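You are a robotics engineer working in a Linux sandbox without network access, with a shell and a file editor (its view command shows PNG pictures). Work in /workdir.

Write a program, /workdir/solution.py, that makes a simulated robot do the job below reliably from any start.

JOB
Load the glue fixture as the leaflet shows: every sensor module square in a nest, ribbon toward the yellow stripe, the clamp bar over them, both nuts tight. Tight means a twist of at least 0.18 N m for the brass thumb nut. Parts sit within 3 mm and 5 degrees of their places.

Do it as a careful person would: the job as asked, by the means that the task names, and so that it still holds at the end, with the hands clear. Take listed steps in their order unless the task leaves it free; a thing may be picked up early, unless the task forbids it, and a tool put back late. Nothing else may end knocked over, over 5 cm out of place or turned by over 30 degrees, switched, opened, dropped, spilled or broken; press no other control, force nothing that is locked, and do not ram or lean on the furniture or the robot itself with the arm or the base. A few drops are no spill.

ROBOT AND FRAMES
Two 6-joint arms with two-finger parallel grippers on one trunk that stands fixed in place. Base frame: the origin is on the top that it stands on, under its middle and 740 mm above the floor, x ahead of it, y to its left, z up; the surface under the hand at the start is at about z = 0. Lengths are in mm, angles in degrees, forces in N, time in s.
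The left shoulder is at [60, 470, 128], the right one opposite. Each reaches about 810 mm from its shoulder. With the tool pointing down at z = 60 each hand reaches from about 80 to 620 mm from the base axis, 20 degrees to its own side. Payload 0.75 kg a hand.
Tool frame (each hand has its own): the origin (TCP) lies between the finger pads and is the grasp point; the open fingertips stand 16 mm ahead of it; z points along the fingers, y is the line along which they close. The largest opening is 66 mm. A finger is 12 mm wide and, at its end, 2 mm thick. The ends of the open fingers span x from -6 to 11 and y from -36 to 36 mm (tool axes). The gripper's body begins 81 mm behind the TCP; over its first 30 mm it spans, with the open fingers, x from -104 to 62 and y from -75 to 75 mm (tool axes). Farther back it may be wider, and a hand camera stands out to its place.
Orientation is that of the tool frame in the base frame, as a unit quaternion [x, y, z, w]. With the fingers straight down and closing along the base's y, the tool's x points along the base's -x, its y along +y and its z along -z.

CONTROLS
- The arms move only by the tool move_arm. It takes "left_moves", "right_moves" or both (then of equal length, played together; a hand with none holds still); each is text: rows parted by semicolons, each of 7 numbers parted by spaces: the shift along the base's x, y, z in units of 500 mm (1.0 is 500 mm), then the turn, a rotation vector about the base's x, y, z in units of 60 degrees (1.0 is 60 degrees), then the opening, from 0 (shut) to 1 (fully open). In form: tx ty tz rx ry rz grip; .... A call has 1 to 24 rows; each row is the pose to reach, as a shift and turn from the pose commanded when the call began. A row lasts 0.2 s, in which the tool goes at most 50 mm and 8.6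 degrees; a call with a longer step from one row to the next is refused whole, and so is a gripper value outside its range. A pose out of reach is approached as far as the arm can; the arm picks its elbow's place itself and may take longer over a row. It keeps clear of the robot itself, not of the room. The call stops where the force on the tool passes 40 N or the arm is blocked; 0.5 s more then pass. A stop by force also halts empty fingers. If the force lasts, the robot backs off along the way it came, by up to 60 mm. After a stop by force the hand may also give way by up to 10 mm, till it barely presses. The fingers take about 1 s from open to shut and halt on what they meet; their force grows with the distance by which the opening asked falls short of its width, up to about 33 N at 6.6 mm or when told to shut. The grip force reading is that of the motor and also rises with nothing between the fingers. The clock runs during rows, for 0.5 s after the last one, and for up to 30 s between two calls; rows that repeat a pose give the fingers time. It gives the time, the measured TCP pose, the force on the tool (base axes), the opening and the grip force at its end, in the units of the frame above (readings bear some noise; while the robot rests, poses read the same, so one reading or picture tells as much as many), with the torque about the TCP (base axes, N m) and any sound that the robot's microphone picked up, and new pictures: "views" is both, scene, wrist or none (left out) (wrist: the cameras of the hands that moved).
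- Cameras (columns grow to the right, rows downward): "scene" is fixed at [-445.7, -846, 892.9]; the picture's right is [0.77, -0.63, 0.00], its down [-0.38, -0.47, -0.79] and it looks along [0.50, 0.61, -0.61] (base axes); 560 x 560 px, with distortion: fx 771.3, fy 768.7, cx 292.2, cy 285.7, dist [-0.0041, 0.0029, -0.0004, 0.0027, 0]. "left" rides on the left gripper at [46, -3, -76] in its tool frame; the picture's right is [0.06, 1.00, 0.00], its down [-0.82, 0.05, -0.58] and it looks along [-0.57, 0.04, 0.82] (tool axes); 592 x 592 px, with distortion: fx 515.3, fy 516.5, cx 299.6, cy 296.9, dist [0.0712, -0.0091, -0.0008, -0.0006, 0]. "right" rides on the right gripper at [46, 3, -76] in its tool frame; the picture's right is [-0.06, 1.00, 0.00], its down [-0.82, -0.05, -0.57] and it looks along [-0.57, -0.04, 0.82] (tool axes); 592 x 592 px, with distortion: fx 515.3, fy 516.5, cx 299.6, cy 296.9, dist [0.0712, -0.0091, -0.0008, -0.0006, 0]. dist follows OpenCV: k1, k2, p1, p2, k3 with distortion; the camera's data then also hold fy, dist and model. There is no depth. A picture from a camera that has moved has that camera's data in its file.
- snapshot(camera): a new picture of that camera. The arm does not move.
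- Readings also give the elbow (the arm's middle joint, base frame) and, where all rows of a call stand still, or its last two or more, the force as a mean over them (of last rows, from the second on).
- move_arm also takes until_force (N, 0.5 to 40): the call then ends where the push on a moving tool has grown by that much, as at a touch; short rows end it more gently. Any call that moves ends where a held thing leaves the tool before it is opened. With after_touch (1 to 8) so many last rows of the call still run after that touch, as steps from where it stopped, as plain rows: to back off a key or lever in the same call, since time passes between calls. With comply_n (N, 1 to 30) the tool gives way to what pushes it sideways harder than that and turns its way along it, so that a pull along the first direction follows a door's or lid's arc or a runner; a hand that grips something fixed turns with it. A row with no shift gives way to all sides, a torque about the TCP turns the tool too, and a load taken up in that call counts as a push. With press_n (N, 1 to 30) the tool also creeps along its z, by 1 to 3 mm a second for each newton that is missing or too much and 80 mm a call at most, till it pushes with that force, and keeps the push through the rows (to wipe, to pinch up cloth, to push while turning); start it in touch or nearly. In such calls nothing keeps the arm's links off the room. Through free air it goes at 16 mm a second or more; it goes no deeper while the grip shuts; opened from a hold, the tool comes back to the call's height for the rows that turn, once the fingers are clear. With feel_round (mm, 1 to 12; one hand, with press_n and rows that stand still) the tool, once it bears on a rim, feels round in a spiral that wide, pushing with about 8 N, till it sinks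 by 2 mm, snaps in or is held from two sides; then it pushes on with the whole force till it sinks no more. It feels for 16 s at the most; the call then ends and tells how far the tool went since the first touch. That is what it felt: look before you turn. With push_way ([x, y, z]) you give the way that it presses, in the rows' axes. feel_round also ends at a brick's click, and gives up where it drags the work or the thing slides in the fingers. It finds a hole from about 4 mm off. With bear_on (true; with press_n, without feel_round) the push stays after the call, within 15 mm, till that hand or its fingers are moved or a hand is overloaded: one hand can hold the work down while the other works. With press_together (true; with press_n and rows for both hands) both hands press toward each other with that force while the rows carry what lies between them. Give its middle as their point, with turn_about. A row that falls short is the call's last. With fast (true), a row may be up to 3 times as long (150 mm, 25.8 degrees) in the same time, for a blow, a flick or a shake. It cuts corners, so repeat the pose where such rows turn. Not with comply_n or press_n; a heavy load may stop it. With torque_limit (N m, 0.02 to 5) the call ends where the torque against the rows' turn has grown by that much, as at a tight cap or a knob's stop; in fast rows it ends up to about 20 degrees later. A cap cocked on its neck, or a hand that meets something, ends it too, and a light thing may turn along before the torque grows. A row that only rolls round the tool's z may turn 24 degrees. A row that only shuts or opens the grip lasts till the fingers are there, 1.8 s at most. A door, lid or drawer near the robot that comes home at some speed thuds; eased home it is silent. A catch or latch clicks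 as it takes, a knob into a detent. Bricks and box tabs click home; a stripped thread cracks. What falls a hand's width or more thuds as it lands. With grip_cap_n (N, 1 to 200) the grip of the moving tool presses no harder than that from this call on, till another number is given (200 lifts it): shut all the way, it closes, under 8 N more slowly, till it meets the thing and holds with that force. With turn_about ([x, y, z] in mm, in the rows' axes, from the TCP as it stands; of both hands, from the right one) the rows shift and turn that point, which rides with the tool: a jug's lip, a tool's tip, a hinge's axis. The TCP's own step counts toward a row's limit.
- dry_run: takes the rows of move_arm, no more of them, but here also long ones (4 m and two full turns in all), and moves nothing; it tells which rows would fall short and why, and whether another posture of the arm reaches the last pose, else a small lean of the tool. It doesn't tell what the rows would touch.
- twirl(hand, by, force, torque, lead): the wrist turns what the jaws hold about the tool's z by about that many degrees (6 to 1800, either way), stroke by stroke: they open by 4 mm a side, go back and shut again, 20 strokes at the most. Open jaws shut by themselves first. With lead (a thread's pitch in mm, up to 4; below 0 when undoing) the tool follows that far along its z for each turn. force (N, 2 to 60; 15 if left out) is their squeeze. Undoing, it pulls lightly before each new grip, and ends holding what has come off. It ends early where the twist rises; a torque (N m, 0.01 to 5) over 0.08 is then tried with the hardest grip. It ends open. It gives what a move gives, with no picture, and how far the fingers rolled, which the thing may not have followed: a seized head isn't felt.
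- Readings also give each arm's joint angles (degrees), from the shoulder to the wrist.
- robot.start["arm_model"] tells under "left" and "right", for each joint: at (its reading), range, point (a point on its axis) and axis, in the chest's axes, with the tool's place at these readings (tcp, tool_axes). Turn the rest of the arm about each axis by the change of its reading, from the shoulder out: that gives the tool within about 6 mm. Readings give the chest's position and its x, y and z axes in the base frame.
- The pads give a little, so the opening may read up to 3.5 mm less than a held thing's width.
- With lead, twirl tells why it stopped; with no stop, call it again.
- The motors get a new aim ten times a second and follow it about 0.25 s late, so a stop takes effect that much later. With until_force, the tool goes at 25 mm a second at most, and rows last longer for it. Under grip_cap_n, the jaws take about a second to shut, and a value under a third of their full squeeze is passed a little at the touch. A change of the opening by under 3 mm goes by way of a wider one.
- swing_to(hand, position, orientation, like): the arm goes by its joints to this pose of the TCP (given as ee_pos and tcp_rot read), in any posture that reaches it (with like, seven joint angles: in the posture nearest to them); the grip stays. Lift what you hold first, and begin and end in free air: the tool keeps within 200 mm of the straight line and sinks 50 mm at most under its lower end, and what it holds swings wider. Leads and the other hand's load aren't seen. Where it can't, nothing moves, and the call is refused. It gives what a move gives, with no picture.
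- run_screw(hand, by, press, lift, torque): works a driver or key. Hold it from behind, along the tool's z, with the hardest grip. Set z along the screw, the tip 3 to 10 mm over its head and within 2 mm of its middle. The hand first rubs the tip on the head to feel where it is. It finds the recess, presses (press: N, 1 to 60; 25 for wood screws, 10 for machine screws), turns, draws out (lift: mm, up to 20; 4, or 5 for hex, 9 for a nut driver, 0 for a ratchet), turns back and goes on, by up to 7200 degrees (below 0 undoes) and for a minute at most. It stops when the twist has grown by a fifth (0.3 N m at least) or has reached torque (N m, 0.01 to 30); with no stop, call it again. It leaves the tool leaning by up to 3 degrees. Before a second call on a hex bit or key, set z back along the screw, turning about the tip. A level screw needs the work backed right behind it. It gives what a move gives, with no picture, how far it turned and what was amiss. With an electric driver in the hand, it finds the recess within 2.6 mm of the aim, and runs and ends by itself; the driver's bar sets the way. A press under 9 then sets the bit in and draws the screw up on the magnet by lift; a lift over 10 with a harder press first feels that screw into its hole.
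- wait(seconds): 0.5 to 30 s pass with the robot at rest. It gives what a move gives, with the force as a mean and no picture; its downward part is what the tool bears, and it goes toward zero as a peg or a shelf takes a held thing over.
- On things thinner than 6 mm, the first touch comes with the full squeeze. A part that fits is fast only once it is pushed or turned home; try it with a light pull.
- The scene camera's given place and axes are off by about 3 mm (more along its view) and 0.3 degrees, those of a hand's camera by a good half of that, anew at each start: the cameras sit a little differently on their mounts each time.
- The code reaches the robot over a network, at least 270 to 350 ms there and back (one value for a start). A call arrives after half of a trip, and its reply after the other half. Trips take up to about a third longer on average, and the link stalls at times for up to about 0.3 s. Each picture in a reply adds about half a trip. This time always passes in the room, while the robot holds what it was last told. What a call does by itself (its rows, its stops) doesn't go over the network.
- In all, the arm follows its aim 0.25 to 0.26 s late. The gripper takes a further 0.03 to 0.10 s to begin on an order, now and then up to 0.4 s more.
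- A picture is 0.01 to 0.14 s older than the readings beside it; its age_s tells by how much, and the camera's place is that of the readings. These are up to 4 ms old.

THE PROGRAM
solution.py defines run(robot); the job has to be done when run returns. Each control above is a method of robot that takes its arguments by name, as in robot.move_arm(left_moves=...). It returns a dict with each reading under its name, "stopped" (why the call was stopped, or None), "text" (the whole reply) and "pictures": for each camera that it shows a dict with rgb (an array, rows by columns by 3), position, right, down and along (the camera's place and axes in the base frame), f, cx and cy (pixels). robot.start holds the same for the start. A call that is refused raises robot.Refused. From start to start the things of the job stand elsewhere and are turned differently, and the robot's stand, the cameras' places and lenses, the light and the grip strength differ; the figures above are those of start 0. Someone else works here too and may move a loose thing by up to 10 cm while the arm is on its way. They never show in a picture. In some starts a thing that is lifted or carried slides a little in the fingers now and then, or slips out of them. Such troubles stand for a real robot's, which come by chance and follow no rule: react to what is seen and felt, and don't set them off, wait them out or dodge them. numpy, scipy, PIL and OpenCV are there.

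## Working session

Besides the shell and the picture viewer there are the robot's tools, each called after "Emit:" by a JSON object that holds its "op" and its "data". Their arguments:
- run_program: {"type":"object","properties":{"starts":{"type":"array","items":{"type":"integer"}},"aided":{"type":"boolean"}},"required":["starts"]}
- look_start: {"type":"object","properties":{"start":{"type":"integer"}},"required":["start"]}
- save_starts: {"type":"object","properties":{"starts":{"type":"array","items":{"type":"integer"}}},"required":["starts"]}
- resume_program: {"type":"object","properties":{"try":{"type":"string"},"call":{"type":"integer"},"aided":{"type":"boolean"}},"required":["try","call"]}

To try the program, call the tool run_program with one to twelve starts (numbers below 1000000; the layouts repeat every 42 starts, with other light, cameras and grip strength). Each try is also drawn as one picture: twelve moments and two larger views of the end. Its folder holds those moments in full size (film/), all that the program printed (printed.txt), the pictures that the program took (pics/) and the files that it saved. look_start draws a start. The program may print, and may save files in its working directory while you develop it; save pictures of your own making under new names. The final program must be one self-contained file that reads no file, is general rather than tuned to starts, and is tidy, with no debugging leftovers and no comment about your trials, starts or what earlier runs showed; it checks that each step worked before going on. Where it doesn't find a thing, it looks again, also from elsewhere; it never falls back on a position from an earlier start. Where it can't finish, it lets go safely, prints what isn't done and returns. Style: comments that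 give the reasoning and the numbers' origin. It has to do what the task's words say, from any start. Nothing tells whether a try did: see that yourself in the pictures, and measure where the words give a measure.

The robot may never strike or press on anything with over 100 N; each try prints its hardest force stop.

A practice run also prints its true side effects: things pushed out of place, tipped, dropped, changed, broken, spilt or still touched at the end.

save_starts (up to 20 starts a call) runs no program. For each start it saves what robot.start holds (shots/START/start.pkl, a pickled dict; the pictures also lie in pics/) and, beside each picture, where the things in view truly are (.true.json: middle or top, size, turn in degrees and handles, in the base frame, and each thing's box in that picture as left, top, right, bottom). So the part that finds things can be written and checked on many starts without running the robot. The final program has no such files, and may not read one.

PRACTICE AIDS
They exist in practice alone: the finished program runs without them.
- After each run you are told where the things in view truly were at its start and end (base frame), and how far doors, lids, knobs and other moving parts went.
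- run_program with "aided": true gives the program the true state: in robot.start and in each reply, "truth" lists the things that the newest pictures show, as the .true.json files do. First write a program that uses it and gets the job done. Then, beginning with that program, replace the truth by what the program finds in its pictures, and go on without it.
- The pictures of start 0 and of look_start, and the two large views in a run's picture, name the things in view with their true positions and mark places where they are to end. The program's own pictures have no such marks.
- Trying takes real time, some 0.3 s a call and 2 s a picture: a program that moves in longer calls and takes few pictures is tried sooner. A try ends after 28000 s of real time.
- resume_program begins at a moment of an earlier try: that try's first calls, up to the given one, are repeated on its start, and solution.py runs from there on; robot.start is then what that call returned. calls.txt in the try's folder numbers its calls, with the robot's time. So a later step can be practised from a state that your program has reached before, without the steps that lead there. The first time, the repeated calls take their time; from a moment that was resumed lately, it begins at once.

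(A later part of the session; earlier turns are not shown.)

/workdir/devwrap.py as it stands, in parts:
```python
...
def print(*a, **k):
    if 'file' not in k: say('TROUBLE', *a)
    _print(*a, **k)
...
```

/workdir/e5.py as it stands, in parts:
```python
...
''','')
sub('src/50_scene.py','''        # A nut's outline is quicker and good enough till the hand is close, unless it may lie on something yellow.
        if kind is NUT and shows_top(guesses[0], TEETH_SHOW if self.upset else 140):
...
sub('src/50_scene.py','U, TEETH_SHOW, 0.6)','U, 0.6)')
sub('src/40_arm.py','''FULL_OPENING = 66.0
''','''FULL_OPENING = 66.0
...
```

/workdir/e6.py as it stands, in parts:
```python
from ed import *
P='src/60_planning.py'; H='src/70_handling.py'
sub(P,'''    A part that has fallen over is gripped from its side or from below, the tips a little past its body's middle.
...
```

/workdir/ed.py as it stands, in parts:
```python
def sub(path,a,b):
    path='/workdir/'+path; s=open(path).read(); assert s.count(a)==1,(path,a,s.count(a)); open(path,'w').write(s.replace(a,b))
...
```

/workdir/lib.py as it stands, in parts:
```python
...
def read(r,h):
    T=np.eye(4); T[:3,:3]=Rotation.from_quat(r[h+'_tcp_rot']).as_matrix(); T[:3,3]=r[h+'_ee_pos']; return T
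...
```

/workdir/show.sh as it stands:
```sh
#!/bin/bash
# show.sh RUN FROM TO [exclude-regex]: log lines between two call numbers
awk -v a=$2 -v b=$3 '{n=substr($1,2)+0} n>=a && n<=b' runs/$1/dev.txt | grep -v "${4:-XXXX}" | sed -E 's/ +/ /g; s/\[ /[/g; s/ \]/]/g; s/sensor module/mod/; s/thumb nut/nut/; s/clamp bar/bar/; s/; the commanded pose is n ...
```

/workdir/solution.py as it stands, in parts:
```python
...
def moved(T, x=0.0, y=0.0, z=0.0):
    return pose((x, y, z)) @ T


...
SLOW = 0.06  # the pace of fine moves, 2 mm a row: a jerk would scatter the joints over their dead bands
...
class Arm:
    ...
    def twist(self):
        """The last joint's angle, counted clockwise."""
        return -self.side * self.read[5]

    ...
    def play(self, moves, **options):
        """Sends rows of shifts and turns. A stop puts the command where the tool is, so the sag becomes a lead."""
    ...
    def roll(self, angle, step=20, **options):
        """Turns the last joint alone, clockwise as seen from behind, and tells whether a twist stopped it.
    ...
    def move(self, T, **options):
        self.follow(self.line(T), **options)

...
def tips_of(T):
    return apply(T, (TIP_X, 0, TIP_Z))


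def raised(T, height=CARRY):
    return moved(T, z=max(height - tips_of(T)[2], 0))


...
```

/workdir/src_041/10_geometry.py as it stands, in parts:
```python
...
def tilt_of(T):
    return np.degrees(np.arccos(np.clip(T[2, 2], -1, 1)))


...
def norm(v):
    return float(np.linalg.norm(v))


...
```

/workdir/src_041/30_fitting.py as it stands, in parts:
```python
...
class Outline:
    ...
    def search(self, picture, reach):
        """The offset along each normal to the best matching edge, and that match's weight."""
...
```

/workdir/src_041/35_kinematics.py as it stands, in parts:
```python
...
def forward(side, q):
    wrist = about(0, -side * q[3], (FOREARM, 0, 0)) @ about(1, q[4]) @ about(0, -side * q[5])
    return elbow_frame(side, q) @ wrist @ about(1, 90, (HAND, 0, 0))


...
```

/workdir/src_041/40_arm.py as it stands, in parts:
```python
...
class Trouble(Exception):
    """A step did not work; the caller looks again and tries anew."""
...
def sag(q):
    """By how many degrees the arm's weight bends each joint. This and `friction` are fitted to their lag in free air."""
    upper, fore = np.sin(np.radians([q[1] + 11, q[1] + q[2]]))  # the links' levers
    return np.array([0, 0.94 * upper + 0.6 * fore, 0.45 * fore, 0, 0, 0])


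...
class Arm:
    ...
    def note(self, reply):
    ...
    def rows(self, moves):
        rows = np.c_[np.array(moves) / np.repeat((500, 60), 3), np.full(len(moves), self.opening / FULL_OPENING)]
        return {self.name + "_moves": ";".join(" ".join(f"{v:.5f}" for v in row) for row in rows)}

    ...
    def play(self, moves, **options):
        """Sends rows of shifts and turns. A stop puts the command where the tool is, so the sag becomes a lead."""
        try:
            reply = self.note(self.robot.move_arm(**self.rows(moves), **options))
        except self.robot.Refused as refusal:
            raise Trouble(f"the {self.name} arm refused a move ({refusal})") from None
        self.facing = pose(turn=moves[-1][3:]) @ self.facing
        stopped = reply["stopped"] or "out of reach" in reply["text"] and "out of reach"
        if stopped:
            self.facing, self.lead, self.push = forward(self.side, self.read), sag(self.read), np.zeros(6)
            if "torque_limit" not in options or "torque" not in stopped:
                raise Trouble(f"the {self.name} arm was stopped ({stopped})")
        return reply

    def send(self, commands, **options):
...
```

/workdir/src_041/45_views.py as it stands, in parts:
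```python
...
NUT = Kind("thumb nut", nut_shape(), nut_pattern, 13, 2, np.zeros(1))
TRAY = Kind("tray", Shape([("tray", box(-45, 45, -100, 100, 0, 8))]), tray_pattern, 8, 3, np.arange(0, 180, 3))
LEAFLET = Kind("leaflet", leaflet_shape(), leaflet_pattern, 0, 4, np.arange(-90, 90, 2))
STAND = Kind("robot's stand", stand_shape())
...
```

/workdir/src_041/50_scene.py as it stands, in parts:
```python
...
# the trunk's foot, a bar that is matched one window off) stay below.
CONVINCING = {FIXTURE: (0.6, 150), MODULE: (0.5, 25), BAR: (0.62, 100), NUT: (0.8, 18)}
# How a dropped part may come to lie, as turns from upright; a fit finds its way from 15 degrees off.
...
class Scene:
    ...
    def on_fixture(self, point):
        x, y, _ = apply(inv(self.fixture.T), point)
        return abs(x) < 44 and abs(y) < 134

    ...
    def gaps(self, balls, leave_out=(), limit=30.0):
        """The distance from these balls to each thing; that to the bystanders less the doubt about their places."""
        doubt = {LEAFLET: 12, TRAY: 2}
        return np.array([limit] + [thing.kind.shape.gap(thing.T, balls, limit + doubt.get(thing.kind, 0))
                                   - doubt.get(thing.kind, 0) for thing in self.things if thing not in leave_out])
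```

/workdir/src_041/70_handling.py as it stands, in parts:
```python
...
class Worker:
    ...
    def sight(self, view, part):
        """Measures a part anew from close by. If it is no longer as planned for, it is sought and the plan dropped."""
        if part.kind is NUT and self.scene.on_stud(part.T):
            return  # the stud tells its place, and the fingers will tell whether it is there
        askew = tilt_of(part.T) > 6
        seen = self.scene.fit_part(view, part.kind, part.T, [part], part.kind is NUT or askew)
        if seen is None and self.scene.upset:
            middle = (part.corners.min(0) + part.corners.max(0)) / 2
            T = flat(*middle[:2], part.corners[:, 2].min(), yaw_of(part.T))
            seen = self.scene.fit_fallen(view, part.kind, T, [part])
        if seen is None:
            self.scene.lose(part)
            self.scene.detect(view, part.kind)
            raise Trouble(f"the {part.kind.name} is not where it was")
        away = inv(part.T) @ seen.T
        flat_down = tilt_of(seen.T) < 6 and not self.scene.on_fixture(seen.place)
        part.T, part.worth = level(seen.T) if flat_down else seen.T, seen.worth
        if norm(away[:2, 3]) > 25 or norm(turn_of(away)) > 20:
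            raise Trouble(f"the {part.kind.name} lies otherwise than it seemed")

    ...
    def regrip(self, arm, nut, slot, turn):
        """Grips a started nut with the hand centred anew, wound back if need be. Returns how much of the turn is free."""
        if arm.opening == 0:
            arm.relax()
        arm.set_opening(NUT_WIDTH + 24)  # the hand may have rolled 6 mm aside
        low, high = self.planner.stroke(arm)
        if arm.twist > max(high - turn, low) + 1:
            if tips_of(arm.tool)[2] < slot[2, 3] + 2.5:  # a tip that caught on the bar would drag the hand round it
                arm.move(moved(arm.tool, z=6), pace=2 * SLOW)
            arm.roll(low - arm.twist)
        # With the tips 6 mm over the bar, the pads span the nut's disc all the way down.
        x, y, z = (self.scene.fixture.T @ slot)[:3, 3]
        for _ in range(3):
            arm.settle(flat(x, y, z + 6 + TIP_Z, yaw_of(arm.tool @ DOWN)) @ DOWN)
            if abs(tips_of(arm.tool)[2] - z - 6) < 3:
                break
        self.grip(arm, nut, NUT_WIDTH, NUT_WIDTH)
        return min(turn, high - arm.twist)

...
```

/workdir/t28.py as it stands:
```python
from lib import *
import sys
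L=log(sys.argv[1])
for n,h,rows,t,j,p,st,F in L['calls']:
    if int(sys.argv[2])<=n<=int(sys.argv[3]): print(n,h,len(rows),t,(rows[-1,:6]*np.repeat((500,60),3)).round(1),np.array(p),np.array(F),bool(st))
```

```bash
cd /workdir && cat > e7.py <<'E'
from ed import *
A='src/40_arm.py'; S='src/50_scene.py'; H='src/70_handling.py'
sub(A,'''        stopped = reply["stopped"] or "out of reach" in reply["text"] and "out of reach"
        if stopped:
            self.facing, self.lead, self.push = forward(self.side, self.read), sag(self.read), np.zeros(6)
            if "torque_limit" not in options or "torque" not in stopped:
                raise Trouble(f"the {self.name} arm was stopped ({stopped})")
        return reply
''','''        if reply["stopped"]:
            self.facing, self.lead, self.push = forward(self.side, self.read), sag(self.read), np.zeros(6)
            if "torque_limit" not in options or "torque" not in reply["stopped"]:
                raise Trouble(f"the {self.name} arm was stopped ({reply['stopped']})")
        elif "out of reach" in reply["text"]:
            # It stands at the margin that the robot keeps from itself, and only one plain row upward gets it off that.
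            self.note(self.robot.move_arm(**self.rows([(0, 0, 30, 0, 0, 0)])))
            self.facing = forward(self.side, self.read - sag(self.read))
            self.lead, self.push = np.zeros((2, 6))
            raise Trouble(f"the {self.name} arm does not get there")
        return reply
''')
sub(S,'''        """The distance from these balls to each thing; that to the bystanders less the doubt about their places."""
        doubt = {LEAFLET: 12, TRAY: 2}
''','''        """The distance from these balls to each thing, less the doubt about its place or the robot's own margin."""
        doubt = {LEAFLET: 12, TRAY: 2, STAND: 10}
''')
sub(H,'''        flat_down = tilt_of(seen.T) < 6 and not self.scene.on_fixture(seen.place)
''','''        # A nut's tilt shows poorly from straight above, and on the table it cannot rest at less than 37 degrees.
        flat_down = tilt_of(seen.T) < (18 if part.kind is NUT else 6) and not self.scene.on_fixture(seen.place)
''')
E
python e7.py; N=40 W=170 ./ev.sh 041 "TROUBLE|FETCH|DROP|SET DOWN|WRUNG|PICK.*nut" | grep -v "out of reach"
```

```text
== runs/041_start108
[154 353s] TROUBLE there is no room to grip the mod that way
[157 353s] FETCH mod [131.5 364.3 -1.9 0. 0. -35.5]
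[205 391s] SET DOWN [290. 360. 0. 0. 0. -0.5]
[281 520s] DROP bar [56.2 67.3 62. 33.3 45.1 -67.4]
[283 524s] TROUBLE dropped on purpose
[286 533s] FETCH bar [221.4 21. 30.9 -7.7 12.5 -70.5]
[296 567s] SET DOWN [290. 80. 0. 0. 0. -0.4]
[352 681s] PICK right nut [270.9 -83.7 -6.4 0. -0.1 0.] lean 0 width 25.5
[367 721s] SET DOWN [270. 0. 0. 0. 0. -0.4]
[380 748s] PICK left nut [267. 1. -0.5 0. 0. -0.1] lean 0 width 25.5
[530 1078s] WRUNG 0.32 22.8
[568 1086s] PICK right nut [-23.5 -294.4 0.4 -0.7 0.6 -0.] lean 0 width 25.5
[695 1390s] WRUNG 0.34 22.9
== runs/041_start121
[180 365s] TROUBLE there is no room to grip the mod that way
[268 503s] DROP bar [-47.2 20.1 62. 26.1 47.4 -53.5]
[270 506s] TROUBLE dropped on purpose
[272 511s] FETCH bar [203.6 -20.6 28.1 11.7 -2.5 -64.8]
[282 542s] SET DOWN [130. -160. 0. 0. 0. 179.1]
[337 647s] PICK right nut [196.3 -210.2 -0.9 -0.2 -0.1 0.] lean 0 width 25.5
[349 677s] SET DOWN [120. -30. 0. 0. 0. -120.9]
[363 706s] PICK left nut [119. -28.7 -0.3 -0. -0. -121.] lean 0 width 25.5
[368 723s] TROUBLE the nut is not where it was
[376 756s] PICK right nut [38. -58.6 2.4 -0.3 -0. 0.] lean 12 width 25.5
[378 766s] TROUBLE there is no room to grip the nut that way
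[382 777s] FETCH nut [38.9 -59.9 -3.1 -3.9 -8.9 -0.4]
[407 817s] TROUBLE Not in place: nut
== runs/041_start123
[73 202s] TROUBLE the mod is not where it was
[244 480s] DROP bar [26.3 -31.5 62. 25.9 49.8 -50.7]
[246 483s] TROUBLE dropped on purpose
[248 487s] FETCH bar [279.4 -75.2 32.1 10.8 38.8 -57.6]
[257 512s] SET DOWN [370. -80. 0. 0. 0. -0.7]
[307 606s] PICK right nut [123.4 -149.9 -2.1 -0.2 0.2 0.] lean 0 width 25.5
[321 639s] SET DOWN [120. -0. 0. 0. 0. 29.3]
[334 664s] PICK left nut [118.1 -0.3 0.9 0. 0. 29.3] lean 0 width 25.5
[449 928s] WRUNG 0.36 32.6
[454 936s] PICK right nut [66.3 -174.7 0.5 -0.2 0.6 0.] lean 0 width 25.5
[499 1025s] TROUBLE the right arm was stopped (stopped in row 7 (right hand): the force on the tool passed its limit at 40 N (the readings are from after the stop))
[598 1262s] WRUNG 0.32 32.8
== runs/041_start125
[118 289s] TROUBLE the mod is not where it was
[213 471s] DROP bar [36.3 -29.3 62. 26.3 45.3 -56.3]
[215 474s] TROUBLE dropped on purpose
[219 489s] FETCH bar [294.1 27.9 32.5 10.2 37.2 -58.5]
[230 522s] SET DOWN [290. -160. 0. -0. -0. -90.2]
[298 650s] PICK left nut [419.7 22.3 -2.9 -0.1 0.1 0.] lean -12 width 25.5
[313 692s] SET DOWN [120. -30. -0. -0. -0. -90.2]
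[326 719s] PICK left nut [185. -24.9 -3.4 0.1 -0.1 0.] lean 0 width 25.5
[444 988s] WRUNG 0.35 32.5
[449 995s] PICK right nut [120.1 -31.1 0.1 -0. -0. -90.4] lean 0 width 25.5
[571 1277s] WRUNG 0.36 33.2
== runs/041_start62
[236 470s] DROP bar [-41. -79.9 62. -27. -53.1 -49.2]
[238 472s] TROUBLE dropped on purpose
[240 477s] FETCH bar [171.5 -137.1 28.4 9.5 -13.1 -47.5]
[250 500s] SET DOWN [210. -240. 0. -0. -0. -90.3]
[355 632s] PICK right nut [163.7 -299.5 -1. -0.4 0.2 0.] lean 0 width 25.5
[368 671s] SET DOWN [300. 0. 0. 0. 0. 179.7]
[383 702s] PICK left nut [300.8 0. -0.6 0. 0. 179.6] lean 0 width 25.5
[507 975s] WRUNG 0.35 30.9
[543 983s] PICK right nut [53.7 -311. 0.4 -0.6 0.4 0.] lean 0 width 25.5
[547 1002s] TROUBLE there is no room to grip the nut that way
[577 1002s] PICK right nut [51.7 -315.3 -3.8 0. 0. -0.] lean 0 width 25.5
[696 1278s] WRUNG 0.34 31.2
== runs/041_start67
[203 430s] DROP bar [-30. -82.5 62. -19.7 -50.3 -39.6]
[205 433s] TROUBLE dropped on purpose
[207 437s] FETCH bar [195. -187.6 27. 13.1 5.4 -38.7]
[216 460s] SET DOWN [90. -200. 0. 0. 0. 0.1]
[217 465s] TROUBLE the right arm was stopped (stopped in row 7 (right hand): the held thing left the tool)
[221 471s] FETCH bar [186.4 -179.7 30.7 -7.3 -31.7 -57.2]
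[231 499s] SET DOWN [90. -200. 0. -0. -0. -179.9]
[319 600s] PICK right nut [22.7 -283.6 0.1 -0.4 0.6 0.] lean 0 width 25.5
[333 640s] SET DOWN [120. -30. 0. 0. 0. 0.1]
[346 666s] PICK left nut [119.3 -29.1 0.8 0. 0. 0.1] lean 0 width 25.5
[473 948s] WRUNG 0.34 24.7
[478 956s] PICK right nut [448.5 -448.7 -0.9 -0. 0.2 0.] lean 0 width 25.5
[616 1254s] WRUNG 0.34 24.8
== runs/041_start68
[211 458s] DROP bar [-38.2 -78.1 62. -24. -47.4 -49.9]
[213 461s] TROUBLE dropped on purpose
[215 465s] FETCH bar [224.9 -133.8 29.1 10. -11.7 -51.5]
[225 491s] SET DOWN [130. -120. 0. 0. 0. 179.6]
[279 596s] PICK right nut [47.9 -124. 1. -0.1 0.8 -0.] lean 0 width 25.5
[294 630s] SET DOWN [120. -0. 0. 0. 0. 29.7]
[307 656s] PICK left nut [118.7 -0.8 1.5 0. 0. 29.9] lean 0 width 25.5
[424 944s] WRUNG 0.33 32.7
[429 953s] PICK right nut [360.7 -311. -3. -0. -0. 0.] lean 0 width 25.5
[553 1243s] WRUNG 0.33 32.9
== runs/041_start75
[186 418s] TROUBLE the bar is not where it was
[204 458s] DROP bar [25.5 24.2 62. -20.7 -48.3 -43.2]
[206 461s] TROUBLE dropped on purpose
[208 466s] FETCH bar [248. -79.4 29.8 -16.8 -10.3 -45.4]
[220 499s] SET DOWN [130. 160. 0. 0. 0. -29.7]
[257 576s] TROUBLE the fixture does not show as it should
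[258 578s] SET DOWN [130. 160. 0. 0. 0. -29.7]
[325 704s] PICK right nut [337.7 -143.3 -5.1 -0. -0.1 0.] lean 0 width 25.5
[338 740s] SET DOWN [300. 0. 0. 0. 0. 0.3]
[339 743s] TROUBLE the right arm was stopped (stopped in row 6 (right hand): the held thing left the tool)
[345 756s] PICK right nut [335.3 -142.2 -7.1 0.4 -0.2 -0.] lean 0 width 25.5
[357 788s] SET DOWN [300. -0. 0. -0. -0. -149.7]
[371 818s] PICK left nut [300. 3. 1.4 -0. -0. -149.5] lean 0 width 25.5
[384 852s] TROUBLE the nut has slipped in the fingers
[385 853s] TROUBLE the left arm was stopped (stopped in row 1 (left hand): the held thing left the tool)
[392 871s] PICK left nut [309.4 -35.5 -9.5 0. 0. 0.] lean 0 width 25.5
[395 882s] TROUBLE the nut lies otherwise than it seemed
[398 894s] FETCH nut [310.1 -33. 17. 179.4 0. -10.1]
[411 924s] SET DOWN [329.6 -30.9 15.5 33.1 -122.8 99.5]
[412 930s] TROUBLE the nut has slipped in the fingers
[413 931s] TROUBLE the left arm was stopped (stopped in row 1 (left hand): the held thing left the tool)
[420 947s] PICK left nut [308.8 -27.7 -10.6 0.4 -0.2 -0.] lean 0 width 25.5
[423 957s] TROUBLE the nut lies otherwise than it seemed
[426 968s] FETCH nut [308.6 -26.9 13.1 -178. -0. 0.2]
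[436 992s] SET DOWN [329.5 -30.9 15.5 33.6 -122.7 99.6]
[451 1027s] FETCH nut [334.9 -28.5 11.4 30.9 -110.5 111.6]
[462 1058s] SET DOWN [330. -43.4 2.4 -19.5 -5.4 -29.3]
[477 1090s] PICK left nut [332.1 -43.1 -1. 1.1 -6.5 -27.9] lean 0 width 25.5
[482 1106s] TROUBLE there is no room to grip the nut that way
[486 1121s] PICK right nut [330.4 -44.4 2.5 0. 0. -28.2] lean 0 width 25.5
[498 1150s] SET DOWN [300. 0. 0. 0. 0. -89.5]
[511 1176s] PICK left nut [299.8 -0.4 0.7 0. 0. -89.6] lean 0 width 25.5
[568 1315s] TROUBLE the left arm was stopped (stopped in row 11 (left hand): the force on the tool passed its limit at 55 N (the readings are from after the stop))
[647 1496s] WRUNG 0.33 32.5
[653 1510s] PICK right nut [114.4 -179. 1.3 -1.4 0.4 0.] lean 0 width 25.5
[766 1778s] WRUNG 0.34 33.0
```

```bash
cd /workdir && W=200 ./show.sh 041_start123 486 512 "fixture" | head -30; python t28.py 041_start123 490 503; echo; W=200 ./show.sh 041_start75 556 580 "fixture" | head -30; python t28.py 041_start75 560 572
```

```text
[486 1001s] nut 1.32/127 moved [0.1 -0. -0.1 -0.2 -0.2 -0.] at [-0.4 -116.4 47.1 -0.1 -0.8 90.5] true [0. -117. 46.5] yaw -110 tilt 2
[486 1001s] off_slot [1.4 11.2] rel [1.4 0.2 11.2 -0.6 -0.5 0.3] tips [-4.1 0.4 3.4]
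[486 1001s] nudge from [0.3 -1.2 -0.7 -0.5 0.6 -0.3]
[491 1011s] settled [1. 0.4 -0.8 -0.1 0.4 -0.1]
[492 1012s] nut 1.34/127 moved [-0. 0. 0. 0.2 0.1 -0.] at [-0.9 -118.3 47.5 -0.1 -0.2 90.1] true [-1. -118. 46.5] yaw -110 tilt 1
[492 1012s] off_slot [1.2 11.4] rel [-0.1 1.2 11.4 -0.4 -0.1 0.2] tips [-4.1 0.3 3.4]
[492 1012s] nudge from [1.3 0.1 -0.9 -0.1 0.4 -0.2]
[497 1021s] settled [0. 0.2 -1. -0. 0.8 0.2]
[498 1022s] nut 1.34/127 moved [0.1 0. -0.1 0.1 -0.1 0.] at [0.3 -118. 47.4 -0.4 -0.6 89.8] true [1. -119. 47.5] yaw -110 tilt 1
[498 1022s] off_slot [0.3 11.5] rel [-0.2 -0.2 11.5 -0.7 -0.1 -0.2] tips [-4.2 0.3 3.5]
[499 1025s] move_arm stopped: stopped in row 7 (right hand): the force on the tool passed its limit at 40 N (the readings are from after the stop)
[499 1025s] TROUBLE Trying anew: the right arm was stopped (stopped in row 7 (right hand): the force on the tool passed its limit at 40 N (the readings are from after the stop))
[502 1029s] opening 36 -> 36.2
[508 1039s] slow [-0.7 -0. -0. -0.2 0.2 -0.2]
[509 1041s] slow [1.1 0.4 -0.7 0.4 -0.2 0.1]
[510 1043s] slow [-0.8 -0.9 -1. -0.1 0.1 0.1]
[511 1044s] slow [0.6 0.6 0.4 0. -0. -0.]
[511 1044s] nudge from [0.9 0.2 0.1 0.3 -0.1 0.1]
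490 right 7 1009.1 [-0.5  2.2  0.1  0.6  0.1  0.7] [ 260.2 -162.1   66.4] [1.7 2.7 0. ] False
491 right 5 1011.0 [-0.6  0.8  0.   0.3  0.2 -0.5] [ 258.8 -161.7   66.4] [-1.8 -1.5 -0.5] False
492 right 1 1012.0 [ 0.  0.  0. -0.  0. -0.] [ 258.8 -161.6   66.5] [-1.1 -1.3 -1.6] False
493 right 3 1014.0 [-0.1 -0.6  0.3 -0.1 -0.   0.2] [ 258.8 -161.5   66.7] [ 0.8  0.7 -1.2] False
494 right 5 1015.9 [ 1.6  0.1  0.1  0.  -0.4 -0.3] [ 259.  -160.7   66.7] [ 1.8  2.9 -0.7] False
495 right 5 1017.7 [ 0.6 -1.3 -0.  -0.4 -0.2 -0.3] [ 260.8 -160.9   66.7] [ 0.7  1.6 -1.4] False
496 right 5 1019.6 [-1.4 -0.3 -0.1 -0.1  0.4  0.3] [ 259.5 -162.7   66.5] [-0.8 -1.4 -1.2] False
497 right 5 1021.4 [ 0.8  1.7  0.1  0.5 -0.2  0.2] [ 260.1 -161.7   66.7] [-0.3 -0.1 -0.3] False
498 right 1 1022.5 [ 0.  0.  0. -0.  0.  0.] [ 260.2 -161.6   66.7] [-0.5 -0.1  0.2] False
499 right 8 1025.2 [ -1.4  -2.  -12.3  -0.8   0.5   0. ] [ 259.4 -160.6   61.9] [ 0.7  1.4 -1.3] True
500 right 1 1026.3 [ 0.  0.  0.  0.  0. -0.] [ 259.4 -160.6   61.9] [ 0.2  2.3 -2.5] False
501 right 3 1027.7 [ 1.8  2.8  7.1  1.  -0.6 -0. ] [ 259.4 -160.7   62.2] [-0.6 -0.4 -5.7] False
502 right 1 1029.0 [ 0.  0.  0. -0.  0. -0.] [ 259.8 -159.9   63.3] [ 1.   2.3 -2.1] False
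503 right 4 1030.6 [ 1.6  2.  25.   0.9 -0.6 -0.2] [ 261.2 -158.3   87.4] [ 0.5  0.5 -4.5] False

[557 1284s] opening 50 -> 49.3
[558 1288s] roll -320 False twist -160.1 M 0.01 tips [-1. 118.3 48.3] tilt 0.9 w 49.3 lag [1.1 1.8 -1.1] F [-2.8, 6.6, 0.4]
[559 1291s] slow [-0.1 1.1 -1.7 0.4 0.1 -0.2]
[560 1292s] slow [0.1 -0.6 0.3 -0. -0.1 -0.1]
[560 1292s] nudge from [1. -0. -0. 1.2 -0.2 -0.3]
[562 1296s] settled [0.4 -0.3 -0.2 1. 0.1 0.1]
[563 1297s] opening 0 -> 24.7
[565 1309s] roll 319 0.08 False twist 159.9 M -0.02 tips [0.3 117.9 41.1] tilt 1.8 w 24.7 lag [0.3 2.1 0.] F [-3.6, 6.2, -0.3]
[567 1312s] opening 50 -> 49.9
[568 1315s] move_arm stopped: stopped in row 11 (left hand): the force on the tool passed its limit at 55 N (the readings are from after the stop)
[568 1315s] TROUBLE Trying anew: the left arm was stopped (stopped in row 11 (left hand): the force on the tool passed its limit at 55 N (the readings are from after the stop))
[574 1326s] slow [0.1 0.2 -0.2 -0.2 -0. 0.1]
[575 1328s] slow [0.9 0.3 -0. 0.2 0.3 0.1]
[576 1329s] slow [0. -0.1 -0. -0.1 -0. 0.]
[576 1329s] nudge from [1. 0.2 -0.3 0.1 0.3 0.1]
[578 1333s] settled [-0.4 -0.2 -0.2 -0. 0.7 -0.2]
[579 1335s] opening 0 -> 24.5
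[579 1335s] SCREW [-1. 117.2 41.]
[580 1337s] pushed [0. -0.1 -2.9 0.3 0.1 0.]
560 left 3 1292.0 [ 0.  -0.  -1.7  0.  -0.   0. ] [207.2  17.6  59.6] [-0.4 -0.1  2.5] False
561 left 3 1293.5 [-0.1 -2.4  7.8 -0.9 -0.3 -0. ] [207.2  17.9  59.8] [ 0.  -0.3 -0.2] False
562 left 7 1295.8 [ 1.4 -0.2 -0.  -0.1 -0.4 -0.9] [207.8  17.9  59.7] [-1.6  3.8 -1.5] False
563 left 1 1297.2 [ 0.  0.  0.  0. -0. -0.] [207.8  17.4  59.8] [ 0.1 -2.   0.6] False
564 left 16 1304.8 [   0.     0.     0.    -1.7  -10.9 -159.5] [207.6  19.1  59. ] [0.3 0.4 5.1] False
565 left 16 1308.9 [   0.     0.     0.    -1.7  -10.9 -159.5] [208.6  18.   58.7] [-3.6  6.2 -0.3] False
566 left 3 1310.3 [ 0.4 -0.  -1.1 -0.8  0.3  0.3] [208.6  17.9  58.7] [ 1.1 -2.9  3.4] False
567 left 1 1311.7 [ 0.  0.  0.  0. -0. -0.] [208.   15.2  59.1] [ 1.9 -6.3  0.5] False
568 left 17 1314.7 [  0.    0.    0.    4.6  26.6 319.5] [209.1  41.8  51.4] [-0.2  0.3  0. ] True
569 left 5 1316.5 [ 0.9 -4.5 50.1 -2.4 -0.7 -0.3] [210.3  38.2  90.7] [ 0.7  0.1 -4.7] False
570 left 11 1319.8 [ -4.6 -20.3   9.2  -1.2  -0.  -53. ] [206.7  17.2 111.8] [-3.5  8.1 -2.1] False
571 left 1 1320.8 [ 0.  0.  0.  0. -0.  0.] [206.7  17.1 111.9] [-2.7  7.  -0.9] False
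572 left 4 1322.8 [  2.4   2.7 -35.2   0.1   0.2   0.3] [208.  17.  81.] [ 0.7 -1.8  2. ] False
```

```bash
cd /workdir && W=200 ./show.sh 041_start75 371 414 "fixture" | grep -v "slow\|nudge" | head -50; python t28.py 041_start75 380 387;  W=200 ./show.sh 041_start75 250 259 | head -24
```

```text
[371 818s] PICK left nut [300. 3. 1.4 -0. -0. -149.5] lean 0 width 25.5
[374 830s] nut 1.42/126 moved [-1.1 0.2 -2.7 0.9 0.2 -0.] at [92.8 100.6 -1.3 0.5 -1.1 -149.7] true [92. 101. 0.5] yaw 78 tilt 0
[374 830s] nut 1.39/127 moved [-0. 0.1 0. 0.4 0. 0.] at [92.9 100.5 -1.2 0.7 -1.6 -149.7] true [92. 101. 0.5] yaw 78 tilt 0
[376 835s] nut 1.29/127 moved [-1. 0.2 1.8 0.8 0.7 -0.] at [93.8 100.9 0.6 1.2 -0.8 -149.7] true [92. 101. 0.5] yaw 78 tilt 0
[376 835s] nut 1.31/126 moved [-0. 0.1 0.1 0.2 0. 0.] at [93.9 100.9 0.7 1.3 -1.1 -149.7] true [92. 101. 0.5] yaw 78 tilt 0
[380 845s] settled [-0.3 0.3 1.9 0.1 0. 0.]
[381 846s] opening 0 -> 24.1
[383 850s] nut 1.23/126 moved [0.2 -0. -0. 0.6 0.3 -0.] at [93.4 99.9 14.3 0.5 -0.9 -149.7] true [92. 100. 13.5] yaw 77 tilt 0
[383 850s] INSERT [-0. 118. 36. 0. 0. -60.] q [62.6 40. 67.2 0.2 72.5 -116.9]
[384 852s] TROUBLE Trying anew: the nut has slipped in the fingers
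[385 853s] move_arm stopped: stopped in row 1 (left hand): the held thing left the tool
[385 853s] TROUBLE Trying anew: the left arm was stopped (stopped in row 1 (left hand): the held thing left the tool)
[387 856s] opening 12 -> 12.0
[387 856s] SEARCH [array([305.2, 3.7, 66.9])]
[389 862s] nut 0.87/45 moved [0.9 -1. -5.8 -0. -0. 0.] at [100.1 63.4 -5.8 -0. -0. -0.2] true [100. 64. 0.5] yaw -58 tilt 180
[389 862s] nut 0.94/49 moved [0.8 -1.5 -3.7 0. 0. 0.] at [100.9 61.8 -9.5 0. 0. -0.2] true [100. 64. 0.5] yaw -58 tilt 180
[389 862s] REVIEW
[392 871s] bar 0.68/340 moved [0. 0.9 0.5 -0.2 -0.5 0.2] at [0. 0.9 28.5 -0.2 -0.5 0.2] true [0. 1. 28.] yaw 0 tilt 0
[392 871s] SEATED True bar
[392 871s] PICK left nut [309.4 -35.5 -9.5 0. 0. 0.] lean 0 width 25.5
[395 882s] nut 0.84/62 moved [0.8 -2.4 -5.4 -0.3 -10.4 -0.] at [101.7 64.2 15.9 179. -0.4 -16.4] true [100. 64. 0.5] yaw -58 tilt 180
[395 882s] nut 0.85/63 moved [-0.3 -0. -1. -0.1 4. -0.] at [101.6 64.2 17. 179.4 -0.3 -10.1] true [100. 64. 0.5] yaw -58 tilt 180
[395 882s] TROUBLE Trying anew: the nut lies otherwise than it seemed
[395 882s] REVIEW
[398 894s] bar 0.68/337 moved [0.1 0.9 0.5 -0.3 -0.5 0.1] at [0.1 0.9 28.5 -0.3 -0.5 0.1] true [0. 1. 28.] yaw 0 tilt 0
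[398 894s] SEATED True bar
[398 894s] FETCH nut [310.1 -33. 17. 179.4 0. -10.1]
[401 904s] nut 1.00/74 moved [-0.8 0.1 1.7 -0.3 5.6 0.] at [100.5 64.3 15.4 179.4 -0.3 -1.4] true [100. 64. 0.5] yaw -58 tilt 180
[401 904s] nut 1.00/73 moved [-0. 0. 0. -0. 0.1 0.] at [100.5 64.2 15.4 179.4 -0.3 -1.2] true [100. 64. 0.5] yaw -58 tilt 180
[403 908s] nut 1.00/92 moved [0.2 -1.1 -0.1 1.4 0.1 0.] at [101.6 65.3 15.4 -179.2 0.5 1.] true [100. 64. 0.5] yaw -58 tilt 180
[403 908s] nut 1.00/92 moved [0. 0. 0. 0. 0. 0.] at [101.6 65.3 15.4 -179.2 0.5 1.] true [100. 64. 0.5] yaw -58 tilt 180
[410 923s] settled [-0.2 -0.2 -0.5 -0.4 0. -0.3]
[411 924s] opening 0 -> 24.9
[411 924s] PUT ASIDE
[411 924s] SET DOWN [329.6 -30.9 15.5 33.1 -122.8 99.5]
[412 930s] TROUBLE Trying anew: the nut has slipped in the fingers
[413 931s] move_arm stopped: stopped in row 1 (left hand): the held thing left the tool
[413 931s] TROUBLE Trying anew: the left arm was stopped (stopped in row 1 (left hand): the held thing left the tool)
380 left 3 845.1 [ 2.1 -2.1  9.3 -1.  -0.4  0. ] [300.9   0.5  19. ] [ 1.1 -0.6 -1.1] False
381 left 1 846.5 [ 0.  0.  0. -0. -0.  0.] [301.    0.5  19.1] [ 0.4 -1.2 -0.4] False
382 left 5 848.5 [ 0.9 -1.9 21.5 -1.  -0.5 -0.1] [300.6   0.5  31.4] [ 0.4 -0.8 -5.1] False
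383 left 1 849.6 [ 0.  0.  0. -0. -0. -0.] [300.6  -0.   32.8] [ 0.5 -2.4 -3.7] False
384 left 5 852.0 [-1.3  1.9 52.1 -0.1  0.  -0.3] [300.3   0.4  83.8] [ 0.3 -0.8 -3.6] False
385 left 1 853.1 [ 0.  0.  0. -0. -0. -0.] [300.1   0.7  84.3] [-2.1  3.  -1. ] True
386 left 1 854.2 [ 0.  0.  0.  0. -0.  0.] [300.4   1.   84.4] [-2.7  6.1 -1.7] False
387 left 1 855.5 [ 0.  0.  0.  0. -0.  0.] [300.6   0.6  84.5] [ 0.8 -2.2  0.9] False
[250 564s] opening 0 -> 45.5
[252 566s] bar 0.70/579 moved [-0.1 -0.1 0.4 -0.4 0.7 -0.3] at [-78.4 259.3 9.9 0.1 1. -30.3] true [-79. 258. 10.] yaw -30 tilt 0
[252 566s] INSERT [0. 0. 28. 0. 0. 0.] q [65.2 -1.4 137.5 34.6 34.8 -82.1]
[255 573s] bar 0.87/715 moved [-0. 0.2 -0.1 0. -0.3 -0.] at [-1.7 -0.5 111.4 0.2 -0.5 -0.3] true [-2. -1. 112.] yaw 0 tilt 1
[255 573s] fixture 0.88/69 [-1.2 3.1 2.9 -3.1 1.5 -0.4]
[257 576s] bar 0.89/701 moved [0. -0.1 -0. 0. 0.2 -0.] at [2. 0. 66.7 -0.3 0.2 0.2] true [2. 0. 67.] yaw 0 tilt 1
[257 576s] fixture 0.90/146 [-0. 0.9 -0.6 0. 0.2 0.2]
[257 576s] TROUBLE Trying anew: the fixture does not show as it should
[258 578s] PUT ASIDE
[258 578s] SET DOWN [130. 160. 0. 0. 0. -29.7]
```

```bash
cd /workdir && cat > t56.py <<'E'
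import glob,re
import numpy as np
Z=[];Fx=[]
for f in sorted(glob.glob('runs/0[34]*/dev.txt')):
    if f[5:8] not in ('034','035','039','040','041'): continue
    z=None
    for l in open(f):
        m=re.search(r'roll (-?\d+) .*tips \[(.*?)\]',l)
        if m:
            p=np.array(m.group(2).split(),float)
            if int(m.group(1))<-100 and z is not None: Z.append((p[2],p[2]-z[2],np.hypot(p[0],abs(p[1])-118)))
            z=p
        m=re.search(r'fixture (\d\.\d+)/(\d+) \[(.*?)\]',l)
        if m: v=np.array(m.group(3).split(),float); Fx.append((float(m.group(1)),int(m.group(2)),np.linalg.norm(v[:3]),np.linalg.norm(v[3:])))
Z=np.array(Z); print(len(Z)); print(np.percentile(Z,[0,1,5,50,95,99,100],axis=0).round(1))
Fx=np.array(Fx)
for a,b in ((30,70),(70,110),(110,150),(150,200),(200,300),(300,2000)):
    s=Fx[(Fx[:,1]>=a)&(Fx[:,1]<b)&(Fx[:,0]>.8)]; print(a,b,len(s),np.percentile(s[:,2],[50,90,100]).round(1),np.percentile(s[:,3],[50,90,100]).round(1))
E
python t56.py; grep -c "does not show" runs/0{34,35,39,40,41}*/dev.txt | grep -v ":0"
```

```text
511
[[34.6 -5.6  0.1]
 [38.2 -2.4  0.1]
 [39.  -1.2  0.4]
 [41.5  0.2  1.4]
 [45.9  3.6  3.6]
 [48.7  5.4  5.1]
 [53.8 13.  50.9]]
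30 70 67 [ 2.6 13.4 18.9] [0.7 3.  4.3]
70 110 41 [ 3.8  6.3 19.7] [0.9 2.6 4.5]
110 150 47 [ 1.7  5.6 20.8] [1.  2.8 5.1]
150 200 81 [1.5 4.1 8.8] [0.9 2.2 4.9]
200 300 512 [0.4 1.7 9.2] [0.5 1.9 4.7]
300 2000 1819 [0.4 1.4 9.3] [0.3 0.9 2.7]
runs/034_start18/dev.txt:1
runs/034_start24/dev.txt:1
runs/035_start27/dev.txt:1
runs/041_start75/dev.txt:1
```

```bash
cd /workdir && for r in 034_start18 034_start24 035_start27; do grep -B5 "does not show" runs/$r/dev.txt | sed -E 's/ +/ /g' | cut -c1-160; echo; done
```

```text
[208 438s] nudge from [-5.7 0.5 -3.9 1. 0.7 -0. ]
[213 452s] settled [ 2.8 0.6 -5.6 2.6 -5.4 -0. ]
[214 453s] sensor module 0.28/59 moved [ 0.3 0.3 1.6 -6.7 -0.7 -3.9] at [-5.5 73.6 30.2 -9.4 4.6 -3.7] true [-11. 72. 20.5] yaw 3 tilt 12
[214 453s] sensor module 0.25/60 moved [ 0.3 9.2 8.6 16. 0.7 0.6] at [-4.9 82.8 36.7 13.5 6.1 -0.2] true [-11. 72. 20.5] yaw 3 tilt 12
[214 453s] fixture 0.76/488 [ 0.2 -0.2 0.2 -0.1 -0.1 0.1]
[214 453s] TROUBLE Trying anew: the sensor module does not show as it should

[80 215s] opening 0 -> 21.1
[82 218s] sensor module 0.86/329 moved [0.9 0.3 0.6 0.7 1.1 0.1] at [ 91. 154.1 7. 0.1 1.3 95.8] true [ 96. 154. 11.5] yaw 95 tilt 0
[82 218s] INSERT [ 0. -25. 16. 0. 0. 0.] q [ 61.7 21.4 100.1 0. 59.1 -23.6]
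[85 225s] sensor module 0.66/241 moved [ 0. -0.1 0.1 -0.6 -0.1 -0.3] at [ 1.2 -26.2 60.8 -0.8 -0.2 -0.3] true [ 2. -22. 63.5] yaw -1 tilt 1
[85 225s] fixture 0.47/296 [-1.7 -1.1 -4.6 -1.5 0.1 0.9]
[85 225s] TROUBLE Trying anew: the fixture does not show as it should

[236 446s] clamp bar 0.80/659 moved [ 0.1 -0.3 -0. -0.1 -0.4 0. ] at [ 108.7 -337.3 9.5 0.6 0.2 177.5] true [ 109. -337. 10.] yaw 178 tilt 0
[236 446s] INSERT [ 0. 0. 28. 0. 0. 0.] q [ 50.7 22.3 102.6 -14.8 75.3 149.1]
[240 459s] clamp bar 0.84/684 moved [-0.1 0. -0.2 0. -0.1 0. ] at [-0.3 -3.4 92.3 -0.2 -0.2 0.4] true [-1. -4. 92.] yaw 0 tilt 0
[240 459s] fixture 0.57/58 [-0.1 -2.1 1.9 1.8 0.9 0. ]
[240 459s] fixture 0.77/63 [-4.5 0.4 -0.6 -0.2 0.1 -0.4]
[240 459s] TROUBLE Trying anew: the fixture does not show as it should
```

```bash
cd /workdir && cat > e8.py <<'E'
from ed import *
S='src/50_scene.py'; H='src/70_handling.py'
sub(S,'FIXTURE: (0.6, 150)','FIXTURE: (0.6, 120)')
sub(H,'''        if arm.twist > max(high - turn, low) + 1:
            if tips_of(arm.tool)[2] < slot[2, 3] + 2.5:  # a tip that caught on the bar would drag the hand round it
                arm.move(moved(arm.tool, z=6), pace=2 * SLOW)
            arm.roll(low - arm.twist)
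''','''        if arm.twist > max(high - turn, low) + 1:
            # The hand may sink by 6 mm as it rolls, and a tip that caught on the bar would drag the hand round it.
            arm.move(raised(arm.tool, slot[2, 3] + 12), pace=2 * SLOW)
            arm.roll(low - arm.twist)
''')
E
python e8.py; cat src/20_shapes.py; cat src/*.py > solution.py; python -m pyflakes solution.py; awk 'length>125' solution.py | wc -l; wc solution.py; grep -n -i "debug\|trial\|start [0-9]\|run [0-9]\|TODO\|open(" solution.py
```

```text
# ---------------------------------------------------------------- shapes
# Colours under neutral light. Only the ratios between them are used, so brightness and colour cast drop out.
COLOURS = {
    "table": (92, 122, 106), "steel": (160, 160, 160), "steel side": (105, 105, 105), "mat": (52, 52, 54),
    "rim": (180, 130, 48), "stripe": (190, 162, 36), "housing": (165, 160, 155), "board": (32, 80, 52),
    "chip": (48, 48, 48), "lens": (52, 50, 44), "plug": (45, 105, 185), "ribbon": (120, 105, 55),
    "brass": (140, 108, 40), "bar": (56, 56, 62), "bar side": (34, 36, 38), "finger": (34, 36, 35),
    "tray": (60, 90, 135), "paper": (200, 195, 180),
}
MATERIAL = {name: k for k, name in enumerate(COLOURS)}
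LOG_COLOUR = np.log(np.array(list(COLOURS.values()), float))


def box(x0, x1, y0, y1, z0, z1):
    return [(x, y, z) for x in (x0, x1) for y in (y0, y1) for z in (z0, z1)]


def lathe(x, y, profile, sides=20):
    """A convex round body about an upright axis; the profile lists (radius, height)."""
    a = np.arange(sides) * 2 * np.pi / sides
    grow = 2 / (1 + np.cos(np.pi / sides))  # so the polygon has the circle's mean radius
    return [(x + grow * r * c, y + grow * r * s, z) for r, z in profile for c, s in zip(np.cos(a), np.sin(a))]


class Shape:
    """A thing as a union of convex pieces, each of one material, given as (material, corner points)."""

    def __init__(self, pieces):
        planes, edges, spheres = [], [], []
        for k, (_, points) in enumerate(pieces):
            points = np.array(points, float)
            hull = ConvexHull(points)
            faces = hull.equations
            planes.append(np.unique(faces.round(6) + 0.0, axis=0))
            for i, others in enumerate(hull.neighbors):
                for corner, j in enumerate(others):
                    if i < j and faces[i, :3] @ faces[j, :3] < 0.9999:
                        a, b = points[np.delete(hull.simplices[i], corner)]
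                        edges.append(np.r_[a, b, faces[i], faces[j], k])
            middle = (points.min(0) + points.max(0)) / 2
            spheres.append(np.r_[middle, np.linalg.norm(points - middle, axis=1).max()])
        self.planes, self.edges, self.spheres = planes, np.array(edges), np.array(spheres)
        self.material = np.array([MATERIAL[name] for name, _ in pieces])
        self.corners = np.vstack([points for _, points in pieces])

    def cast(self, T, rays):
        """For rays from the camera (T: the thing's pose there): the distance to the first piece met, and that piece."""
        eye, rays = inv(T)[:3, 3], rays @ T[:3, :3]
        depth, piece = np.full(len(rays), np.inf), np.full(len(rays), -1)
        offset = self.spheres[:, :3] - eye
        near = (offset ** 2).sum(1)[:, None] - (offset @ rays.T) ** 2 < self.spheres[:, 3:] ** 2
        for k in np.flatnonzero(near.any(1)):
            ids = np.flatnonzero(near[k])
            planes = self.planes[k]
            slope = planes[:, :3] @ rays[ids].T
            slope[np.abs(slope) < 1e-9] = 1e-9
            reach = -(planes[:, :3] @ eye + planes[:, 3])[:, None] / slope
            enter = np.where(slope < 0, reach, -np.inf).max(0)
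            hit = (enter < np.where(slope > 0, reach, np.inf).min(0)) & (enter > 0) & (enter < depth[ids])
            depth[ids[hit]], piece[ids[hit]] = enter[hit], k
        return depth, piece

    def gap(self, T, balls, limit):
        """The least distance, up to `limit`, between the shape at pose T and balls given as (x, y, z, radius)."""
        centres, radii = apply(inv(T), balls[:, :3]), balls[:, 3]
        rough = np.linalg.norm(centres[:, None] - self.spheres[:, :3], axis=2) - self.spheres[:, 3] - radii[:, None]
        for k in np.flatnonzero(rough.min(0) < limit):
            planes = self.planes[k]
            outside = (centres @ planes[:, :3].T + planes[:, 3]).max(1) - radii
            limit = min(limit, np.maximum(outside, rough[:, k]).min())
        return limit


def cast(things, rays):
    """Distance and material along each ray in a list of (shape, pose in the camera); the table lies behind all."""
    depth, material = np.full(len(rays), np.inf), np.full(len(rays), MATERIAL["table"])
    for shape, T in things:
        d, piece = shape.cast(T, rays)
        nearer = d < depth
        depth[nearer], material[nearer] = d[nearer], shape.material[piece[nearer]]
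    return depth, material
1
  1981  13787 102688 solution.py
python3.13: No module named pyflakes
```

```bash
cd /workdir && python - <<'E'
p='src/10_geometry.py'; s=open(p).read()
if not s.startswith('"""'):
    s='''"""Loads the glue fixture: four sensor modules into their nests, the clamp bar over them, then both thumb nuts tight.

The arms are soft and their readings are off by millimetres and degrees, while a nest leaves about 1 mm of play. So all
fine work is steered by the hand cameras. A part's or the fixture's shape is fitted to each picture: the fixture tells
where the hand truly is, and the held part how it sits in the fingers. Each step is checked by sight, by the fingers'
opening or by the wrist's twist. When one fails, the hands are emptied, missing parts are sought, and it is planned anew.
"""
'''+s
    open(p,'w').write(s)
E
cat src/*.py > solution.py; cat > lint.py <<'E'
import ast,re,collections
s=open('solution.py').read(); t=ast.parse(s)
uses=collections.Counter()
for n in ast.walk(t):
    if isinstance(n,ast.Name) and isinstance(n.ctx,ast.Load): uses[n.id]+=1
    if isinstance(n,ast.Attribute) and isinstance(n.ctx,ast.Load): uses[n.attr]+=1
for n in ast.walk(t):
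    names=[]
    if isinstance(n,(ast.FunctionDef,ast.ClassDef)): names=[n.name]
    if isinstance(n,ast.Name) and isinstance(n.ctx,ast.Store): names=[n.id]
    if isinstance(n,ast.Attribute) and isinstance(n.ctx,ast.Store): names=[n.attr]
    if isinstance(n,(ast.Import,ast.ImportFrom)): names=[a.asname or a.name for a in n.names]
    for k in names:
        if not uses[k] and k not in('_','__init__','__len__','run'): print('unused',k,n.lineno)
    if isinstance(n,ast.FunctionDef):
        inner={x.id for x in ast.walk(n) if isinstance(x,ast.Name) and isinstance(x.ctx,ast.Load)}
        for k in [a.arg for a in n.args.args]+[x.id for x in ast.walk(n) if isinstance(x,ast.Name) and isinstance(x.ctx,ast.Store)]:
            if k not in inner and k not in('_','self'): print('unused local',k,'in',n.name)
for i,l in enumerate(s.split('\n')):
    if len(l)>124 or l!=l.rstrip(): print('long',i+1,len(l))
E
python lint.py
```

```text
unused wrap 60
long 419 125
long 449 125
long 924 125
long 1769 126
```

```bash
cd /workdir && awk 'length>120 {print FILENAME": "FNR": "length": "$0}' src/*.py | cut -c1-200
```

```text
src/10_geometry.py: 6: 121: opening or by the wrist's twist. When one fails, the hands are emptied, missing parts are sought, and it is planned anew.
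src/30_fitting.py: 106: 121:     found = (weight > 0.25) & (np.abs(goal - across(T)) < np.maximum(1.5, 0.5 * picture.f / apply(T, line.points)[:, 2]))
src/30_fitting.py: 127: 125:     """Whether a nut at pose T in the camera turns its top that way (by this cosine), its teeth being 1.5 px deep or more."""
src/30_fitting.py: 157: 125:     starts = [np.array([0, 0, depth, 0, 0, yaw]) for depth in np.linspace(-rough, rough, 3) * 0.7 for yaw in range(0, 15, 3)]
src/35_kinematics.py: 65: 121:     """As inverse, but None also where a joint would come within `margin` degrees of its end or the elbow of straight."""
src/40_arm.py: 18: 121:     """By how many degrees the arm's weight bends each joint. This and `friction` are fitted to their lag in free air."""
src/40_arm.py: 97: 121:         """Asks the robot, which keeps a margin of its own from the arm's base, whether it would go to a pose near it."""
src/45_views.py: 130: 121:         """The pose of such a thing at the place of T, but tipped by this turn, with its lowest corner at that height."""
src/45_views.py: 136: 123:         corners = np.vstack([view.on_table([(u, v) for u in (0, view.width) for v in (0, view.height)]) for view in views])
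src/45_views.py: 159: 125: FALLEN = [Kind("fallen module", MODULE.shape, pattern, 16, 2, MODULE.yaws) for pattern in (underside_pattern, flank_pattern)]
src/50_scene.py: 62: 122: TIPS = {MODULE: [(s * a, 0, 0) for a in (90, 115, 140) for s in (1, -1)] + [(0, a, 0) for a in (90, -90, 135, -135, 180)],
src/50_scene.py: 209: 124:         # Of so many guesses one fits by chance, so it has to be clearly better than the plain one, or right in its colours.
src/60_planning.py: 89: 122:         """What it costs to work in these tool poses: more with little room, a stretched elbow or a wrist near its end."""
src/60_planning.py: 121: 122:         return np.array([[self.access(arm, part, T, grasp)[0] for grasp in GRASPS[part.kind]] for arm in self.scene.arms])
src/60_planning.py: 146: 123:         """The next move toward a goal as (cost, arm, grasp, spot): straight there, or to a spot where it is taken anew."""
src/60_planning.py: 168: 122:         A part that sits far askew in the fingers may be beyond righting in one go. Let go 30 degrees off upright it falls
src/60_planning.py: 169: 123:         on its feet; otherwise it is laid on its side, to be taken anew. The fingertips may reach the table 4 mm before it.
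src/70_handling.py: 239: 122:         """Lowers the load into its slot; a nut only over its stud's tip, which enters 2.5 mm before the thread begins."""
src/70_handling.py: 253: 122:             within, home = {MODULE: (1.0, np.clip(early + 1.2, 2.2, 3.8)), BAR: (0.6, 2.2), NUT: (0.5, entry - 0.8)}[kind]
src/70_handling.py: 269: 122:         """Grips a started nut with the hand centred anew, wound back if need be. Returns how much of the turn is free."""
src/70_handling.py: 307: 123:         """Runs a started nut down its 6 turns and tightens it. (The robot's twirl lets so soft an arm sink and wander.)"""
src/80_job.py: 8: 126: SWEEPS = [((80, 300), (45, 330), (10, 300), (-25, 250)), ((100, 230), (62, 380), (60, 210), (27, 380), (10, 210), (-45, 230))]
src/80_job.py: 47: 122:         """Looks for missing parts: from several sides where they were last known to be, and then over the whole bench."""
```

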